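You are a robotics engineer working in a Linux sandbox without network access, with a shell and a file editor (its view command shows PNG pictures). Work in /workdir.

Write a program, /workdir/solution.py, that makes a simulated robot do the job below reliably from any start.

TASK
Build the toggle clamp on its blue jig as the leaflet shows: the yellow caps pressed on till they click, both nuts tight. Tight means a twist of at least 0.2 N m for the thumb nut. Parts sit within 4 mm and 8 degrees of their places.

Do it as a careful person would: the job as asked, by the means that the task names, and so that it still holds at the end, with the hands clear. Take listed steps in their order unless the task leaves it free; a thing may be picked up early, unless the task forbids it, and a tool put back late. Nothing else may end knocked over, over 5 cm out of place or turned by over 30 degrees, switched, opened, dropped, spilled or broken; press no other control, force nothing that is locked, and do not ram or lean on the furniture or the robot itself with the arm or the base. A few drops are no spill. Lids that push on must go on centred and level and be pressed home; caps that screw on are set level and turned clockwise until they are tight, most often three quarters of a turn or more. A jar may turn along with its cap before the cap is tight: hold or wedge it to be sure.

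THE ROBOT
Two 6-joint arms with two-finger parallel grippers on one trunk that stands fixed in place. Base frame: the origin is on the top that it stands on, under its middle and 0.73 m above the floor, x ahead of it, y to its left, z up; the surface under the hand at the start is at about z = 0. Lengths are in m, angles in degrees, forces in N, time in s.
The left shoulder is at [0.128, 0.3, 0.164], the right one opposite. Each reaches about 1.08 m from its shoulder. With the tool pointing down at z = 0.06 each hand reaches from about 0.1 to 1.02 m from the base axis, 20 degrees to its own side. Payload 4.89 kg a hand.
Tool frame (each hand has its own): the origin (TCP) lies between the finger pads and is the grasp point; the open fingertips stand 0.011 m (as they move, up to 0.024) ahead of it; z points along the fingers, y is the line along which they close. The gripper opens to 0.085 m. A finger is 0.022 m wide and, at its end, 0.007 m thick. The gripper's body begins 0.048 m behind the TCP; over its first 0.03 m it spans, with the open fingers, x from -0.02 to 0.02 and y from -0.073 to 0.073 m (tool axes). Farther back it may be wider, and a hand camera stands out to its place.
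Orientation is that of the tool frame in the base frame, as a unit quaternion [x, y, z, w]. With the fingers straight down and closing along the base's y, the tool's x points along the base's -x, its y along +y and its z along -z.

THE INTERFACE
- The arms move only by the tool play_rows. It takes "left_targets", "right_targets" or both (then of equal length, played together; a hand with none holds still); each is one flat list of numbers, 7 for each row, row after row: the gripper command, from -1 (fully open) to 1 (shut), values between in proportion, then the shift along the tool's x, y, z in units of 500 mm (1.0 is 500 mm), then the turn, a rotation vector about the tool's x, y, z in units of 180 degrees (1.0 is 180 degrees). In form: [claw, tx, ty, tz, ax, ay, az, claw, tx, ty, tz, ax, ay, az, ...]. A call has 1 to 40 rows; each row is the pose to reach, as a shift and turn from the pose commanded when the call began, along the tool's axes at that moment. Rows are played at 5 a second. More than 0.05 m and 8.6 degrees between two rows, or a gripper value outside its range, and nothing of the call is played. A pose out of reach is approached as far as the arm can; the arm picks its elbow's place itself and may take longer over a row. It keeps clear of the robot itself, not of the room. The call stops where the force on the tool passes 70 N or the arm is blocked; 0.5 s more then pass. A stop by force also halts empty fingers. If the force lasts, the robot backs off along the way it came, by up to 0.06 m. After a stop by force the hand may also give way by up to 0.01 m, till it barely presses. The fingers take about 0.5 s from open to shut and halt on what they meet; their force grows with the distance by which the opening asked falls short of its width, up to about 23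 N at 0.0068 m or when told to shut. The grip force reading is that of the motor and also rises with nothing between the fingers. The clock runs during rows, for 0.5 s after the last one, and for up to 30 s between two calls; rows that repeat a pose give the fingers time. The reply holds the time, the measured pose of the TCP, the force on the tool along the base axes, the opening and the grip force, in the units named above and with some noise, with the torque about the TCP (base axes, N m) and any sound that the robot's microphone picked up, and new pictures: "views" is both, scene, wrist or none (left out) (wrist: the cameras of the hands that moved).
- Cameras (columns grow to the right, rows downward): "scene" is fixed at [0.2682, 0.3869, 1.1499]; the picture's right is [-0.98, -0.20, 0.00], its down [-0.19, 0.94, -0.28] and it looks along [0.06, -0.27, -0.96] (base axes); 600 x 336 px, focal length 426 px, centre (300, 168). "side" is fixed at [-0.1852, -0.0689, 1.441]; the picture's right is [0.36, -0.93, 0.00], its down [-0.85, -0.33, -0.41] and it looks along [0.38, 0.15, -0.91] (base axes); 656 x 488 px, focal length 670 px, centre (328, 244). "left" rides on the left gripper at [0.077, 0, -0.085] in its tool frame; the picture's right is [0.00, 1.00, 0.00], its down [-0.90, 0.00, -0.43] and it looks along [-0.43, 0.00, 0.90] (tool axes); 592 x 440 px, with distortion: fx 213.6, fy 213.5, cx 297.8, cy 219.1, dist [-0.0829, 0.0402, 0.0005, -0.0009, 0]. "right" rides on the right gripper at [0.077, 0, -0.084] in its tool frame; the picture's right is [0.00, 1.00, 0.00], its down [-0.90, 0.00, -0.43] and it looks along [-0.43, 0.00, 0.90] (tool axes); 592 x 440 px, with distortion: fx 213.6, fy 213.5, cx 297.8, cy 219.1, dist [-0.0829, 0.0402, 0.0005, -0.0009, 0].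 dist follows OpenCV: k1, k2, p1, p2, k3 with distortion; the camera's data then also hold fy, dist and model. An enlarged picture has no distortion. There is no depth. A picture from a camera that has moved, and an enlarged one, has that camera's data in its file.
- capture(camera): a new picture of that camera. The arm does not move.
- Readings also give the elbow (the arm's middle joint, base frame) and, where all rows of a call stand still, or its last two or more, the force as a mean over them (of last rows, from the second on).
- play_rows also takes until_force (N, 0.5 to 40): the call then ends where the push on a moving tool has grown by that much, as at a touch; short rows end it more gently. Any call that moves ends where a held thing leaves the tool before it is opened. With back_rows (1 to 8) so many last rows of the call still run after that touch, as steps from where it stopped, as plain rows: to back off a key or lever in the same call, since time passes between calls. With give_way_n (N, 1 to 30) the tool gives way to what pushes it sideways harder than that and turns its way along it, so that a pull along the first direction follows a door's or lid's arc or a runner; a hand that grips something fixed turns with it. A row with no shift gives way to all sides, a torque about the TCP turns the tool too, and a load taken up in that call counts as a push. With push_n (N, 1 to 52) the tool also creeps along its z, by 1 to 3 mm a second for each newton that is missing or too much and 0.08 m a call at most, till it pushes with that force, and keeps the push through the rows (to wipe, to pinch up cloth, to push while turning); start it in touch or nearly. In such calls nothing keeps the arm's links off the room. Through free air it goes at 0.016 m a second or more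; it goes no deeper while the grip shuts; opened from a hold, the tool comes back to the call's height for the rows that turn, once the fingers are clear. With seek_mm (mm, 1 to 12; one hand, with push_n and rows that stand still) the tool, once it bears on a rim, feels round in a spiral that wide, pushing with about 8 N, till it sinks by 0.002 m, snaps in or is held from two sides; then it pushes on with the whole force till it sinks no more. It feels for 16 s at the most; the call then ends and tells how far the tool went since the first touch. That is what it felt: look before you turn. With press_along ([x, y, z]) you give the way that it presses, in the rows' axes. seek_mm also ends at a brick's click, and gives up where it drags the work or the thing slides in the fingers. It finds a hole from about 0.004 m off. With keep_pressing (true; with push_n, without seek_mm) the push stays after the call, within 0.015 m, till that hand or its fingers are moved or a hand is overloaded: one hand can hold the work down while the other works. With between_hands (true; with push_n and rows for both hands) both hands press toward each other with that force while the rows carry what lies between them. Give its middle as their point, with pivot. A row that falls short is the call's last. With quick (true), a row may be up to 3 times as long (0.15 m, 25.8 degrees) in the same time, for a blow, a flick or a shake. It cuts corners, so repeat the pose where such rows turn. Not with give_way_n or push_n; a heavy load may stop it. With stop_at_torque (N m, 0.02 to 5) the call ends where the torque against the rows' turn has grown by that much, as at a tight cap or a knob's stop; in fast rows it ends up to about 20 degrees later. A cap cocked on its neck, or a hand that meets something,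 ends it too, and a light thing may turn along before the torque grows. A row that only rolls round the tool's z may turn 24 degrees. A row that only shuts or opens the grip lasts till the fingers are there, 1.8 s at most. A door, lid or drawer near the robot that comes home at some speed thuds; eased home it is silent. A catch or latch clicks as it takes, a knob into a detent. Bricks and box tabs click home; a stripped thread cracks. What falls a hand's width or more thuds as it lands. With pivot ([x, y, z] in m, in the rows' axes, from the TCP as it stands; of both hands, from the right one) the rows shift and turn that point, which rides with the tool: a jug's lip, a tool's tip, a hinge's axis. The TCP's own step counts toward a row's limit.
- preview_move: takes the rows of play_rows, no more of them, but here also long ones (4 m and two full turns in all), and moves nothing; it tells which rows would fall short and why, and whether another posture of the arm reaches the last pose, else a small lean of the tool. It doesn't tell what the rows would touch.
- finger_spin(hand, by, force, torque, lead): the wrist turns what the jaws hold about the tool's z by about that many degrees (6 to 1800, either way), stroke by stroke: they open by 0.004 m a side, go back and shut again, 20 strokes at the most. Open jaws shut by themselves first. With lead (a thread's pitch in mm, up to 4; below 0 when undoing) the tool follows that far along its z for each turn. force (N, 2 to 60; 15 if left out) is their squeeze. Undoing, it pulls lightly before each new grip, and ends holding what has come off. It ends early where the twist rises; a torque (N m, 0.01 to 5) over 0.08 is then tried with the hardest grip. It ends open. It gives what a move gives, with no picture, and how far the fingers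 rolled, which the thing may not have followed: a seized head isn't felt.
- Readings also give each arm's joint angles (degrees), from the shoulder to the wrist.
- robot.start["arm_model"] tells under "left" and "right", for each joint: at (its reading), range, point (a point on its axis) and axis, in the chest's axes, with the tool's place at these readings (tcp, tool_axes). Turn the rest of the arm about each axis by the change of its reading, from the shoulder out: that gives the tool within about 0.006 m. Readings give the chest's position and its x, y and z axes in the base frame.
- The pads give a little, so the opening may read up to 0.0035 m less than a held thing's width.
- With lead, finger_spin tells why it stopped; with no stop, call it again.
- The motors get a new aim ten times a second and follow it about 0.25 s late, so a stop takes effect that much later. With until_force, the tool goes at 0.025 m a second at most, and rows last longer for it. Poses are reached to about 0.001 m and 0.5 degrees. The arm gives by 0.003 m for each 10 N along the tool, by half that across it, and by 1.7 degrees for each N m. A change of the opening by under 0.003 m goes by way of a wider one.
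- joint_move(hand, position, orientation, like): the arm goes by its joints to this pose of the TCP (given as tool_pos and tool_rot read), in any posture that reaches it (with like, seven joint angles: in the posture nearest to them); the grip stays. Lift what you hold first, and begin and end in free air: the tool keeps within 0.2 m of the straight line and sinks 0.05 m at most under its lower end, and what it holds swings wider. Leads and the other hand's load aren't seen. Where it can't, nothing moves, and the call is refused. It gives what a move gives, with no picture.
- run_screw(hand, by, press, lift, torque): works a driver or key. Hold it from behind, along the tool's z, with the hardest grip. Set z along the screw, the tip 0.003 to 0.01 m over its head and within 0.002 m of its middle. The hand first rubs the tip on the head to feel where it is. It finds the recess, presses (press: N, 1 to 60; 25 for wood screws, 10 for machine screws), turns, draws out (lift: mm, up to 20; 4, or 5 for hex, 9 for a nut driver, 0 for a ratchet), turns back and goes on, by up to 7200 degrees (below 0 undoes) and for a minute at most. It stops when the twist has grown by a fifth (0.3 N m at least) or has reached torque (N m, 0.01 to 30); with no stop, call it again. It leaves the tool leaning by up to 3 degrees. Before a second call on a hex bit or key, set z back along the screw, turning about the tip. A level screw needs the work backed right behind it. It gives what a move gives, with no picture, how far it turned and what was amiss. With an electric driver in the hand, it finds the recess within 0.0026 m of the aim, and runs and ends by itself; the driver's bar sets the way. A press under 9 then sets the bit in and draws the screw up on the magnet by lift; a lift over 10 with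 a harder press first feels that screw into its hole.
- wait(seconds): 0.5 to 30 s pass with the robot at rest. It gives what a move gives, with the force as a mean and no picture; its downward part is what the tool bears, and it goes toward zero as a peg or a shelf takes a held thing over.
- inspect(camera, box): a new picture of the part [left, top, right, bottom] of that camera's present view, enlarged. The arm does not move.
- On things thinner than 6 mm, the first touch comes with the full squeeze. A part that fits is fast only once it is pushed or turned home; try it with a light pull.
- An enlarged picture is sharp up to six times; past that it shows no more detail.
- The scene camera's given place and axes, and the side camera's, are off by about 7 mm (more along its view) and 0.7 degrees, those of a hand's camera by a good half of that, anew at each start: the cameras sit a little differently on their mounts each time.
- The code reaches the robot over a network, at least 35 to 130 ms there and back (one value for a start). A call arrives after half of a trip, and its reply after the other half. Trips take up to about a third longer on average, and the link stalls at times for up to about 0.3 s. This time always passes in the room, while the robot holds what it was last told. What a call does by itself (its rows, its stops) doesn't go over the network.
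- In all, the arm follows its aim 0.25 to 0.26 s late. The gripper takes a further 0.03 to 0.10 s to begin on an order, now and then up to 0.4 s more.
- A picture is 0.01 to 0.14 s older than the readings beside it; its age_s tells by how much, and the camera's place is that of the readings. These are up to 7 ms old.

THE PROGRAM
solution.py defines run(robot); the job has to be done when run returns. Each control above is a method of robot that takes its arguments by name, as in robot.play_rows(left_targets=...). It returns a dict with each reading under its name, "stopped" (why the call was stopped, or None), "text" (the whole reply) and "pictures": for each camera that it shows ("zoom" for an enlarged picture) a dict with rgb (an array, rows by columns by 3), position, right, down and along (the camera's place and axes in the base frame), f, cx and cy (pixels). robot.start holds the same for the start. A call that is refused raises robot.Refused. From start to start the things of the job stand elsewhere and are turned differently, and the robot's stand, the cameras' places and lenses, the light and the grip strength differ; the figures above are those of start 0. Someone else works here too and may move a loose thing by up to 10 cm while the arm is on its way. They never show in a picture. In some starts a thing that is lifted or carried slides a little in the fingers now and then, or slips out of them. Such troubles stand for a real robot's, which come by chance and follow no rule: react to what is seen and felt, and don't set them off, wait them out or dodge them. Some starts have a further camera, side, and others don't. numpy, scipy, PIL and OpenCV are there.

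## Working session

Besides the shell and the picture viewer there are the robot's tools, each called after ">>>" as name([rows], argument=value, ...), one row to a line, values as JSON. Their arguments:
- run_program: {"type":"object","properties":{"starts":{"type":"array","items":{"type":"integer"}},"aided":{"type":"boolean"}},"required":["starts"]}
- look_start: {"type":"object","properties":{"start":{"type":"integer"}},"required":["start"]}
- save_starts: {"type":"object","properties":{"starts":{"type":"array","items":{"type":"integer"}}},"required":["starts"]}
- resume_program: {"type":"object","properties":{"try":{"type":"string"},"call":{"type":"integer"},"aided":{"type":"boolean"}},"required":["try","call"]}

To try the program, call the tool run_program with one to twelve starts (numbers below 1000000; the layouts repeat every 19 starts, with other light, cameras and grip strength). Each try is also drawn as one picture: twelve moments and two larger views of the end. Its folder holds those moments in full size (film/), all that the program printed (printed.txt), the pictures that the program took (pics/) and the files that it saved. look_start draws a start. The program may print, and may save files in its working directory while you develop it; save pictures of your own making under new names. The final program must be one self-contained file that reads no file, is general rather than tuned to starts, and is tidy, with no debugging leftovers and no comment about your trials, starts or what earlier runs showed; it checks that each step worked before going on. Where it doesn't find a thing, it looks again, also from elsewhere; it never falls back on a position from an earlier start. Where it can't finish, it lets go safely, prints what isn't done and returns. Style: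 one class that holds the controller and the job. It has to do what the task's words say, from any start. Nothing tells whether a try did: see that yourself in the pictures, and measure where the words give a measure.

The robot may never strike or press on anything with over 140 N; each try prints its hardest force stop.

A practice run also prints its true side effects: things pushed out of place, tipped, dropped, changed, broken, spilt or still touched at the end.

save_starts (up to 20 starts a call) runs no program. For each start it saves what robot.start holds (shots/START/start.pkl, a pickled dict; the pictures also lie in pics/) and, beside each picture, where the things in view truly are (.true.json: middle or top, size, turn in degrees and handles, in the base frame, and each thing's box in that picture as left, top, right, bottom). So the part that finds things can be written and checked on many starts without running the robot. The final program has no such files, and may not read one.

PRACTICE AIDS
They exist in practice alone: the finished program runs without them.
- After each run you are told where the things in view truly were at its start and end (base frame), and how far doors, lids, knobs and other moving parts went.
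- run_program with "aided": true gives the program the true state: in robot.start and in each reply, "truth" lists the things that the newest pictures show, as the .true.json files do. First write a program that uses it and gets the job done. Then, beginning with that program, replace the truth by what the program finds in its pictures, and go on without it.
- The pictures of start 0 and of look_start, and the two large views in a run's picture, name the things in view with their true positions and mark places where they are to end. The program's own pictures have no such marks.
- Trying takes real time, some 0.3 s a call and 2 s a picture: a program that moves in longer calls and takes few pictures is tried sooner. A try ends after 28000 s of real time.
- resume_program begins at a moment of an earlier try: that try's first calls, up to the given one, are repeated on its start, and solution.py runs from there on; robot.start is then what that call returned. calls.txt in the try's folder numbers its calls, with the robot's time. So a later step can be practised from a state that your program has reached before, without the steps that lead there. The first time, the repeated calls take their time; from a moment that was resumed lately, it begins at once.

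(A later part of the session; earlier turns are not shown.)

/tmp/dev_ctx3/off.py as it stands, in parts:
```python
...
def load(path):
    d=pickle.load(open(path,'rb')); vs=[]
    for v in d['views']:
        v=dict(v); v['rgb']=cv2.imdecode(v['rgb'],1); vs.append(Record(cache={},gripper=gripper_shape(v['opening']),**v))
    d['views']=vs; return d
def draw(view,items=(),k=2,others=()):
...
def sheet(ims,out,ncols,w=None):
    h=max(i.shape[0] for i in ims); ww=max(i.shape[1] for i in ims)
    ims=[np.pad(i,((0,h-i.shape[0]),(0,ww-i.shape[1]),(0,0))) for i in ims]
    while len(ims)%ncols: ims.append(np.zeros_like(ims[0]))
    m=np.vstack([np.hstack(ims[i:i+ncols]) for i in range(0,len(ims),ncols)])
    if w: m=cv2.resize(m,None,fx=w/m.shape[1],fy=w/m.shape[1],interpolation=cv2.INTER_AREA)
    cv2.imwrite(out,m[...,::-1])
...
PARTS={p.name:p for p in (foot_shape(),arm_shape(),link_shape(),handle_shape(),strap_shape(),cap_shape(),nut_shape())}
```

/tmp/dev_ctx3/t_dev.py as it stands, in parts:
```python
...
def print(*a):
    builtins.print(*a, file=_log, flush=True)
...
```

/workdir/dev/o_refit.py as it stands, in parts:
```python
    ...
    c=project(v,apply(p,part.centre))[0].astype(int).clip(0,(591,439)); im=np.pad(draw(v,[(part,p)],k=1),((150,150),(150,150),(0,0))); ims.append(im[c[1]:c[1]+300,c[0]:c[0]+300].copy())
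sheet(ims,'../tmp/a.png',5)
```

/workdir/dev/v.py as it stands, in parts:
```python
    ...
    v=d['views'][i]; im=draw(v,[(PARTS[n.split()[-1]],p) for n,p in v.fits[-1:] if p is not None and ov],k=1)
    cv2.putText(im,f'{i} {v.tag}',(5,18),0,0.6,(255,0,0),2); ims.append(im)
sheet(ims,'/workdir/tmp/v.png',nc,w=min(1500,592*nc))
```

```bash
cd /workdir; grep -h "RETIGHTEN\|^end" runs/019_start*/log.txt | sed 's/stopped in.*torque asked for/TORQ/' | cut -c1-330; for s in 0 11 12 16; do echo "--- $s"; grep -v "fit v\|^stock\|load v.* True 0.[6-9]\|insert.*True\|verified.*True\|SOUND\|spin.*False\|RETIGH" runs/019_start$s/log.txt | cut -c1-135; done
```

```text
end 554 977.4 1560 cpu 365
RETIGHTEN left nut 1.0 the twist at the wrist rose to the torque asked for [([0.313, 0.0, 0.066], -96.0), ([0.313, -0.075, 0.066], 152.0)] [([0.313, 0.0, 0.066], -96.0), ([0.313, -0.075, 0.066], 152.0)]
RETIGHTEN right nut 1.0 the twist at the wrist rose to the torque asked for [([0.313, 0.0, 0.066], -96.0), ([0.313, -0.075, 0.066], 152.0)] [([0.313, 0.0, 0.066], -96.0), ([0.313, -0.075, 0.066], 151.0)]
end 420 1025.9 1926 cpu 167
RETIGHTEN left nut 18.0 the twist at the wrist rose to the torque asked for [([0.313, -0.125, 0.066], -85.0), ([0.313, -0.05, 0.066], 125.0)] [([0.314, -0.125, 0.066], -85.0), ([0.313, -0.05, 0.066], 122.0)]
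RETIGHTEN right nut 1.0 the twist at the wrist rose to the torque asked for [([0.314, -0.125, 0.066], -85.0), ([0.313, -0.05, 0.066], 122.0)] [([0.313, -0.125, 0.066], -87.0), ([0.313, -0.05, 0.066], 121.0)]
end 354 943.4 1766 cpu 144
RETIGHTEN left nut 11.0 the twist at the wrist rose to the torque asked for [([0.314, 0.0, 0.066], 62.0), ([0.313, -0.075, 0.066], -84.0)] [([0.313, 0.0, 0.066], 62.0), ([0.313, -0.075, 0.066], -84.0)]
RETIGHTEN right nut 11.0 the twist at the wrist rose to the torque asked for [([0.313, 0.0, 0.066], 62.0), ([0.313, -0.075, 0.066], -84.0)] [([0.314, 0.0, 0.066], 62.0), ([0.313, -0.075, 0.066], -84.0)]
end 440 1758.0 3440 cpu 159
--- 0
[70] t=78.5 real=149 == foot
   [78] travel failed left [277.33 347.92  98.38] 53 [298.8 330.8 183.8] prev(row 29: the arm would meet the robot's body; short by 0.0
   [92] grasp foot right fits True cost 0.2 yaw 53 lean 0 w 5.8 True
   [96] travel failed right [274.21  62.63  72.28] 90 [274.7  65.2  73.3] play
   [105] PUT DOWN foot [282.4 319.9  32.5] y-90.0 t0.0
   [117] grasp foot right fits True cost 0.0 yaw 90 lean 0 w 6.0 True
   [123] SEEK he right tool went since the first touch: [0.0004, -0.0012, -0.003] | chest position: [-0.0001, -0.0002, 0.1639] | chest 
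   [123] STOP play_rows stopped in row 3 (right hand): it sank and bears again, or is held from two sides; the commanded pose is now t
[128] t=210.1 real=341 == arm
   [138] grasp arm right fits True cost 19.2 yaw 144 lean 10 w 17.9 True
[148] t=249.5 real=398 == link
   [162] grasp link right fits False cost 21.8 yaw 152 lean 30 w 7.8 True
   [171] travel failed right [301.49 393.46  73.  ] 150 [299.2 395.   70.7] play
   [175] travel failed right [301.56 363.46  73.  ] 150 [301.4 363.   76.4] play
   [181] PUT DOWN link [312.3 379.9  25.4] y-60.3 t0.0
   [191] grasp link right fits True cost 6.1 yaw 49 lean 0 w 18.0 True
   [193] STOP play_rows stopped in row 10 (right hand): the held thing left the tool; the commanded pose is now the measured one
   [193] LOST link [339.1 237.7 112.4] [340.5 238.7  25.6] y-70.9 t0.5
   [200] travel failed right [348.29 222.95 270.61] -64 [345.6 225.7 271. ] play
   [219] grasp link right fits False cost 25.5 yaw -50 lean 15 w 61.6 True
   [228] PUT DOWN link [282.4 349.9  25.4] y-61.7 t0.0
   [238] grasp link right fits True cost 6.2 yaw 48 lean 0 w 18.1 True
   [244] SEEK e right tool went since the first touch: [0.0018, -0.0011, -0.0049] | chest position: [-0.0001, -0.0002, 0.1639] | chest 
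   [244] STOP play_rows stopped in row 3 (right hand): it sank and bears again, or is held from two sides; the commanded pose is now t
[249] t=422.6 real=672 == handle
   [259] grasp handle right fits True cost 0.6 yaw -140 lean 2 w 22.1 True
   [261] STOP play_rows stopped in row 9 (right hand): the held thing left the tool; the commanded pose is now the measured one
   [261] LOST handle [ 430.1 -182.4  107. ] [ 438.2 -188.8   15.8] y-152.1 t1.3
   [273] grasp handle right fits True cost 0.6 yaw -134 lean 1 w 22.0 True
[282] t=490.6 real=768 == left cap
   [292] grasp left cap right fits True cost 4.0 yaw 40 lean 0 w 16.0 True
[304] t=522.3 real=828 == right cap
   [314] grasp right cap right fits True cost 3.3 yaw 92 lean 0 w 16.2 True
[324] t=552.0 real=883 == strap
   [334] grasp strap right fits True cost 2.7 yaw 46 lean 8 w 18.6 True
   [336] STOP play_rows stopped in row 13 (right hand): the held thing left the tool; the commanded pose is now the measured one
   [336] LOST strap [338.   58.2 118. ] [312.7  62.4  50.2] y-89.9 t0.0
   NO PLAN strap [225.7  51.4  19.9] y-90.2 t73.6
   NO PLAN strap [224.4  88.5  21.8] y-90.0 t86.2
   [407] travel failed right [222.75  79.26 159.43] -100 [221.2  81.5 159. ] play
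   NO PLAN strap [270.4  53.   38.7] y92.1 t25.8
   NO PLAN strap [270.4  53.   38.7] y92.1 t25.8
   NO PLAN strap [314.6  66.9  41.1] y89.0 t166.2
   NO PLAN strap [314.6  66.9  41.1] y89.0 t166.2
   NO PLAN strap [338.5 153.4  31.4] y49.4 t86.0
   NO PLAN strap [262.7  61.7  35.2] y90.4 t90.6
   NO PLAN strap [282.4  67.7  39.7] y-92.9 t73.6
   NO PLAN strap [287.1  65.9  41.2] y-88.5 t85.2
   NO PLAN strap [287.1  65.9  41.2] y-88.5 t85.2
   NO PLAN strap [287.6  63.5  44.4] y-88.3 t84.1
   NO PLAN strap [287.6  63.5  44.4] y-88.3 t84.1
   NO PLAN strap [287.2  61.1  42. ] y-89.2 t83.8
Stopped: the strap could not be fitted.
Not done: strap, left nut, right nut.
end 554 977.4 1560 cpu 365
--- 11
[71] t=79.3 real=165 == foot
   [77] travel failed right [195.83 274.34 175.94] -73 [ 380.3 -284.4  602.7] prev(row 35: the arm would meet the other arm; short by 0
   [90] grasp foot right fits False cost 18.5 yaw -173 lean 8 w 5.9 True
   [103] PUT DOWN foot [282.3 219.7  32.5] y0.0 t0.0
   [115] grasp foot right fits True cost 0.5 yaw -180 lean 0 w 5.9 True
[124] t=196.0 real=337 == arm
   [134] grasp arm right fits True cost 0.7 yaw -168 lean 0 w 17.8 True
[145] t=237.6 real=398 == link
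   [155] grasp link right fits False cost 26.8 yaw 178 lean 16 w 61.8 True
   [162] travel failed right [297.49 186.35  53.48] 166 [296.8 188.4  56.5] play
   [168] PUT DOWN link [282.3 219.7  25.4] y147.2 t0.0
   [179] grasp link right fits True cost 6.6 yaw -103 lean 0 w 18.1 True
   [190] PUT DOWN link [282.3 219.7  25.4] y150.0 t0.0
   [202] grasp link right fits True cost 6.6 yaw -103 lean 0 w 18.3 True
   [209] SEEK ] | the right tool went since the first touch: [-0.0009, 0.001, 0.0001] | chest position: [-0.0001, 0.0001, 0.164] | ches
   [209] STOP play_rows stopped in row 3 (right hand): it sank and bears again, or is held from two sides; the commanded pose is now t
[214] t=366.1 real=600 == handle
   [224] grasp handle right fits True cost 0.8 yaw 57 lean 3 w 22.0 True
[233] t=396.8 real=650 == left cap
   [243] grasp left cap right fits True cost 3.5 yaw -89 lean 1 w 16.0 True
[253] t=426.2 real=704 == right cap
   [263] grasp right cap right fits True cost 3.4 yaw 66 lean 0 w 15.6 True
[273] t=456.7 real=755 == strap
   [289] grasp strap left fits True cost 3.0 yaw 140 lean 1 w 18.8 True
   [297] SEEK 30.0] | the left tool went since the first touch: [0.0, 0.0006, -0.0158] | chest position: [-0.0001, 0.0001, 0.164] | che
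   [297] STOP play_rows stopped in row 3 (left hand): it sank and bears again, or is held from two sides; the commanded pose is now th
[302] t=516.2 real=854 == left nut
   [313] grasp left nut left fits True cost 1.6 yaw 154 lean 1 w 25.1 True
   [328] spin 900 True 48.0 [314.5  -0.2  88.8] w 37.7
   [332] screwed left nut True [ 0.5   0.38 -0.24]
[332] t=721.7 real=1358 == right nut
   [355] grasp right nut right fits False cost 20.8 yaw 11 lean 12 w 24.6 True
   [366] PUT DOWN right nut [ 283.5 -250.3   17. ] y-119.7 t0.0
   [379] grasp right nut right fits True cost 1.6 yaw -83 lean 1 w 25.8 True
   [396] spin 900 True 1.0 [312.7 -76.2  88.8] w 37.5
   [400] screwed right nut True [-0.77 -0.06 -0.5 ]
The clamp is built: both caps clicked, both nuts are tight.
end 420 1025.9 1926 cpu 167
--- 12
[52] t=72.7 real=153 == foot
   [68] grasp foot right fits True cost 0.3 yaw 129 lean 1 w 6.1 True
[77] t=142.1 real=230 == arm
   [87] grasp arm right fits True cost 0.1 yaw 52 lean 1 w 18.0 True
[97] t=183.4 real=298 == link
   [108] grasp link right fits True cost 14.7 yaw 158 lean 0 w 17.9 True
[119] t=222.4 real=362 == handle
   [129] grasp handle right fits True cost 0.8 yaw 83 lean 2 w 21.9 True
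[139] t=254.8 real=406 == left cap
   [149] grasp left cap right fits True cost 3.4 yaw 20 lean 0 w 15.7 True
[159] t=283.9 real=455 == right cap
   [178] grasp right cap left fits False cost 50.9 yaw -176 lean 18 w 16.0 True
   [187] PUT DOWN right cap [ 283.2 -299.9   16.3] y-89.8 t0.0
   [203] grasp right cap left fits False cost 28.2 yaw -1 lean 10 w 15.7 True
   [212] PUT DOWN right cap [ 283.2 -299.9   16.3] y-89.9 t0.0
   [223] grasp right cap left fits True cost 4.1 yaw -76 lean 0 w 16.0 True
[233] t=437.8 real=693 == strap
   [246] grasp strap left fits True cost 3.3 yaw -60 lean 1 w 18.5 True
[257] t=481.0 real=766 == left nut
   [268] grasp left nut left fits False cost 21.5 yaw -179 lean 30 w 24.7 True
   [277] PUT DOWN left nut [ 283.2 -299.9   17. ] y-180.0 t0.0
   [287] grasp left nut left fits True cost 1.6 yaw -89 lean 0 w 25.5 True
   [302] spin 900 True 1.0 [313.4 -49.9  89. ] w 38.3
   [306] screwed left nut True [ 0.11 -0.38 -0.3 ]
[306] t=699.6 real=1290 == right nut
   [316] grasp right nut left fits True cost 1.6 yaw -54 lean 1 w 25.0 True
   [331] spin 900 True 11.0 [ 312.8 -125.3   87.8] w 37.7
   [335] screwed right nut True [-0.48 -0.18 -0.63]
The clamp is built: both caps clicked, both nuts are tight.
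end 354 943.4 1766 cpu 144
--- 16
[51] t=70.7 real=137 == foot
   [67] grasp foot right fits True cost 3.7 yaw -167 lean 0 w 6.1 True
[76] t=158.9 real=242 == arm
   [86] grasp arm right fits True cost 1.1 yaw 43 lean 0 w 18.2 True
[96] t=201.1 real=313 == link
   [109] grasp link left fits True cost 6.3 yaw 87 lean 0 w 18.0 True
[120] t=245.9 real=380 == handle
   [137] grasp handle right fits True cost 5.0 yaw 1 lean 2 w 21.9 True
[147] t=294.4 real=439 == left cap
   [159] grasp left cap right fits True cost 3.3 yaw 152 lean 0 w 15.7 True
[169] t=338.1 real=507 == right cap
   [175] travel failed right [  81.48 -174.89   80.86] 86 [  85.9 -152.5  109.9] prev(row 26: the arm would meet the robot's body; shor
   [178] travel failed right [  81.46 -174.88   80.86] 56 [  85.9 -152.5  109.9] prev(row 26: the arm would meet the robot's body; shor
   [181] travel failed right [  81.5  -174.88   80.86] 116 [  85.9 -152.5  109.9] prev(row 26: the arm would meet the robot's body; sho
   [184] travel failed right [  81.45 -174.87   80.86] 26 [  85.9 -152.5  109.9] prev(row 26: the arm would meet the robot's body; shor
   [187] travel failed right [  81.52 -174.87   80.86] 146 [  85.9 -152.5  109.9] prev(row 26: the arm would meet the robot's body; sho
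   [190] travel failed right [  81.45 -174.85   80.86] -4 [  85.9 -152.5  109.9] prev(row 26: the arm would meet the robot's body; shor
   [193] travel failed right [  81.52 -174.85   80.86] 176 [  85.9 -152.5  109.9] prev(row 26: the arm would meet the robot's body; sho
   [196] travel failed right [  81.45 -174.83   80.86] -34 [  85.9 -152.5  109.9] prev(row 30: the arm would meet the robot's body; sho
   [199] travel failed right [  81.52 -174.83   80.86] -154 [  85.9 -152.5  109.9] prev(row 29: the arm would meet the robot's body; sh
   [202] travel failed right [  81.47 -174.81   80.86] -64 [  85.9 -152.5  109.9] prev(row 34: the arm would meet the robot's body; sho
   [205] travel failed right [  81.49 -174.81   80.86] -94 [  85.9 -152.5  109.9] prev(row 38: the arm would meet the robot's body; sho
   [221] grasp right cap right fits True cost 22.5 yaw -165 lean 30 w 16.0 True
[230] t=417.3 real=637 == strap
   [244] grasp strap left fits False cost 22.3 yaw -144 lean 19 w 20.0 True
   [253] PUT DOWN strap [ 312.8 -340.1   18.2] y-150.3 t0.0
   [263] grasp strap left fits True cost 3.2 yaw -150 lean 1 w 18.7 True
[274] t=499.1 real=748 == left nut
   [286] grasp left nut left fits False cost 22.0 yaw -172 lean 24 w 25.3 True
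   [295] PUT DOWN left nut [ 282.8 -340.1   17. ] y30.0 t0.0
   [305] grasp left nut left fits True cost 1.6 yaw -53 lean 0 w 24.7 True
   [320] STOP finger_spin it turns too hard, or the strokes slip, at about 0.29 N m
   [329] spin -900 True -409.0 [313.1  -0.1  90. ] w 37.2
   [332] STOP finger_spin it has come off its thread and is still held
   [332] screwed left nut False False
   [341] PUT DOWN left nut [313.3 189.9  17. ] y-120.0 t0.0
   [352] grasp left nut left fits True cost 1.6 yaw -176 lean 1 w 25.5 True
   [367] spin 900 True 613.0 [312.8  -0.3  86.9] w 39.1
   [371] screwed left nut True [-0.07 -0.57 -0.56]
[371] t=1345.2 real=2725 == right nut
   [383] grasp right nut right fits False cost 18.9 yaw -145 lean 15 w 25.6 True
   [392] PUT DOWN right nut [ 282.9 -250.1   17. ] y-0.2 t0.0
   [402] grasp right nut right fits True cost 1.6 yaw -58 lean 1 w 24.4 True
   [420] spin 900 True 857.0 [313.  -74.3  87. ] w 37.2
   [424] screwed right nut True [-0.41  0.32 -0.16]
The clamp is built: both caps clicked, both nuts are tight.
end 440 1758.0 3440 cpu 159
```

```bash
cd /workdir; sed -n '/\[179\] grasp/,/== handle/p' runs/019_start11/log.txt | cut -c1-150; sed -n '/\[117\] grasp/,/== arm/p;/\[238\] grasp/,/== handle/p' runs/019_start0/log.txt | grep -v SEEK| cut -c1-150;  sed -n '/LOST strap/,$p' runs/019_start0/log.txt | cut -c1-130 | head -16; cd dev; python3 - <<'E'
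from off import *
d=load('../runs/019_start0/views.pkl'); print([(v.index,v.tag) for v in d['views'] if 336<=v.call<380])
idx=[v.index for v in d['views'] if v.call>=336][:9]
ims=[]
for i in idx:
    v=d['views'][i]; im=draw(v,[(PARTS[n.split()[-1]],p) for n,p in v.fits[-1:]],k=1); cv2.putText(im,f'{i} {v.tag}',(5,18),0,0.6,(255,0,0),2); ims.append(im)
sheet(ims[:6],'../tmp/a.png',3,w=1500)
E
```

```text
   [179] grasp link right fits True cost 6.6 yaw -103 lean 0 w 18.1 True
   [182] load v31 True 0.77 [-0.15 -0.11  0.59] [-0.29 -0.6  -0.08] w 18.1
   [190] PUT DOWN link [282.3 219.7  25.4] y150.0 t0.0
   [194] fit v32 examine link 1 [283.2 218.6  24.9] y150.0 t0.1 0.85 [0.85]
   [198] fit v33 pick link 1 [283.1 218.5  25. ] y150.0 t0.2 0.83 [0.81 0.86]
   [202] grasp link right fits True cost 6.6 yaw -103 lean 0 w 18.3 True
   [206] load v34 True 0.80 [-0.46 -0.06  0.21] [ 0.   -0.33 -0.17] w 18.3
   [209] SEEK ] | the right tool went since the first touch: [-0.0009, 0.001, 0.0001] | chest position: [-0.0001, 0.0001, 0.164] | chest axes: [[1.0, 
   [209] STOP play_rows stopped in row 3 (right hand): it sank and bears again, or is held from two sides; the commanded pose is now t
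   [210] insert link True calls 3 [ 0.02  0.71 -0.46] [-0.6, -2.3, 3.4]
   [214] verified v35+0 link True apart 0.7 [0.9] [-0.51  0.39 -0.  ]
[214] t=366.1 real=600 == handle
   [117] grasp foot right fits True cost 0.0 yaw 90 lean 0 w 6.0 True
   [120] load v20 True 0.84 [-0.06 -0.09  0.42] [-0.58 -0.29 -0.32] w 6.0
   [123] STOP play_rows stopped in row 3 (right hand): it sank and bears again, or is held from two sides; the commanded pose is now t
   [124] insert foot True calls 3 [-0.02  0.24 -0.65] [1.8, -0.1, -0.1]
   [128] verified v21+0 foot True apart 1.2 [0.87] [-0.28 -0.07 -0.  ]
[128] t=210.1 real=341 == arm
   [238] grasp link right fits True cost 6.2 yaw 48 lean 0 w 18.1 True
   [241] load v38 True 0.88 [-1.05  0.16  2.72] [0.07 3.99 0.12] w 18.1
   [244] STOP play_rows stopped in row 3 (right hand): it sank and bears again, or is held from two sides; the commanded pose is now t
   [245] insert link True calls 3 [ 1.7  -0.26 -0.84] [-0.6, -0.6, 3.3]
   [249] verified v39+0 link True apart 1.2 [0.89] [ 0.74 -0.4   0.  ]
[249] t=422.6 real=672 == handle
   [336] LOST strap [338.   58.2 118. ] [312.7  62.4  50.2] y-89.9 t0.0
   [339] fit v56 examine strap 1 [311.5  63.3  49.2] y-86.9 t162.4 0.35 [0.35]
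   [339] fit v56 examine strap 11 [311.2  63.1  43. ] y89.3 t155.3 0.40 [0.36]
   [347] fit v58 examine strap 1 [440.7  46.8  26.1] y-127.8 t17.8 0.37 [0.38]
   [347] fit v58 examine strap 11 [398.6  11.2  38.3] y-47.5 t76.9 0.39 [0.08]
stock strap [225.7  51.4  19.9] y-90.2 t73.6; left nut [ 420.2 -168.5   17. ] y0.3 t0.5; right nut [ 235.6 -193.7   17.7] y-0.9 t3
   NO PLAN strap [225.7  51.4  19.9] y-90.2 t73.6
   [376] fit v65 examine strap 1 [226.5  52.9   7.7] y-90.4 t93.1 0.09 [0.29]
   [376] fit v65 examine strap 11 [314.8  60.1  29.9] y89.8 t16.6 0.30 [0.26]
stock strap [224.4  88.5  21.8] y-90.0 t86.2; left nut [ 235.1 -194.6   16.3] y-0.4 t1.0; right nut [ 419.8 -168.4   17.4] y0.2 t1
   NO PLAN strap [224.4  88.5  21.8] y-90.0 t86.2
   [407] travel failed right [222.75  79.26 159.43] -100 [221.2  81.5 159. ] play
   [410] fit v72 examine strap 1 [223.3  80.9  13.5] y-89.9 t85.4 0.28 [0.35]
   [410] fit v72 examine strap 11 [276.9  81.   41.1] y91.3 t10.5 0.32 [0.31]
stock strap [272.9  57.2  44.6] y92.6 t19.2; left nut [ 420.2 -168.5   17.3] y-0.0 t3.1; right nut [ 234.9 -194.4   16.7] y-0.3 t0
   [446] fit v79 examine strap 1 [268.3  52.7  33.6] y92.1 t25.7 0.62 [0.37]
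[(56, 'examine'), (57, 'locate'), (58, 'examine'), (59, 'survey'), (60, 'survey'), (61, 'survey'), (62, 'survey'), (63, 'survey'), (64, 'survey'), (65, 'examine')]
```

View /workdir/tmp/a.png

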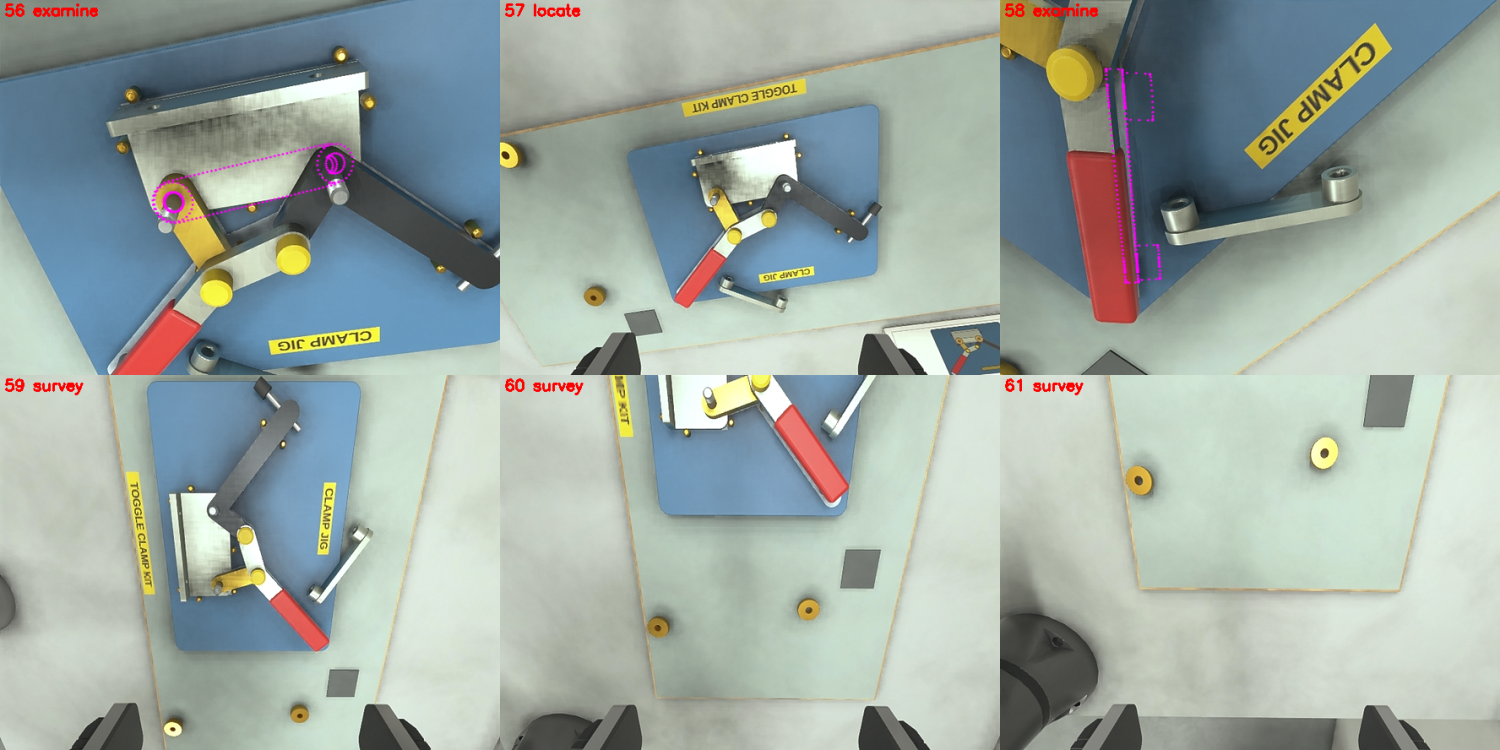

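```bash
cd /workdir; wc -l dev/p*.py; ls runs | tail -20
```

```text
  193 dev/p1_geom.py
  166 dev/p2_parts.py
  258 dev/p3_vision.py
  150 dev/p4_reach.py
  699 dev/p5_job.py
 1466 total
015_start0
016_start0
017_start10
017_start11
017_start13
017_start14
017_start15
017_start17
017_start18
017_start7
018_start0
018_start11
018_start12
018_start13
018_start16
018_start8
019_start0
019_start11
019_start12
019_start16
```

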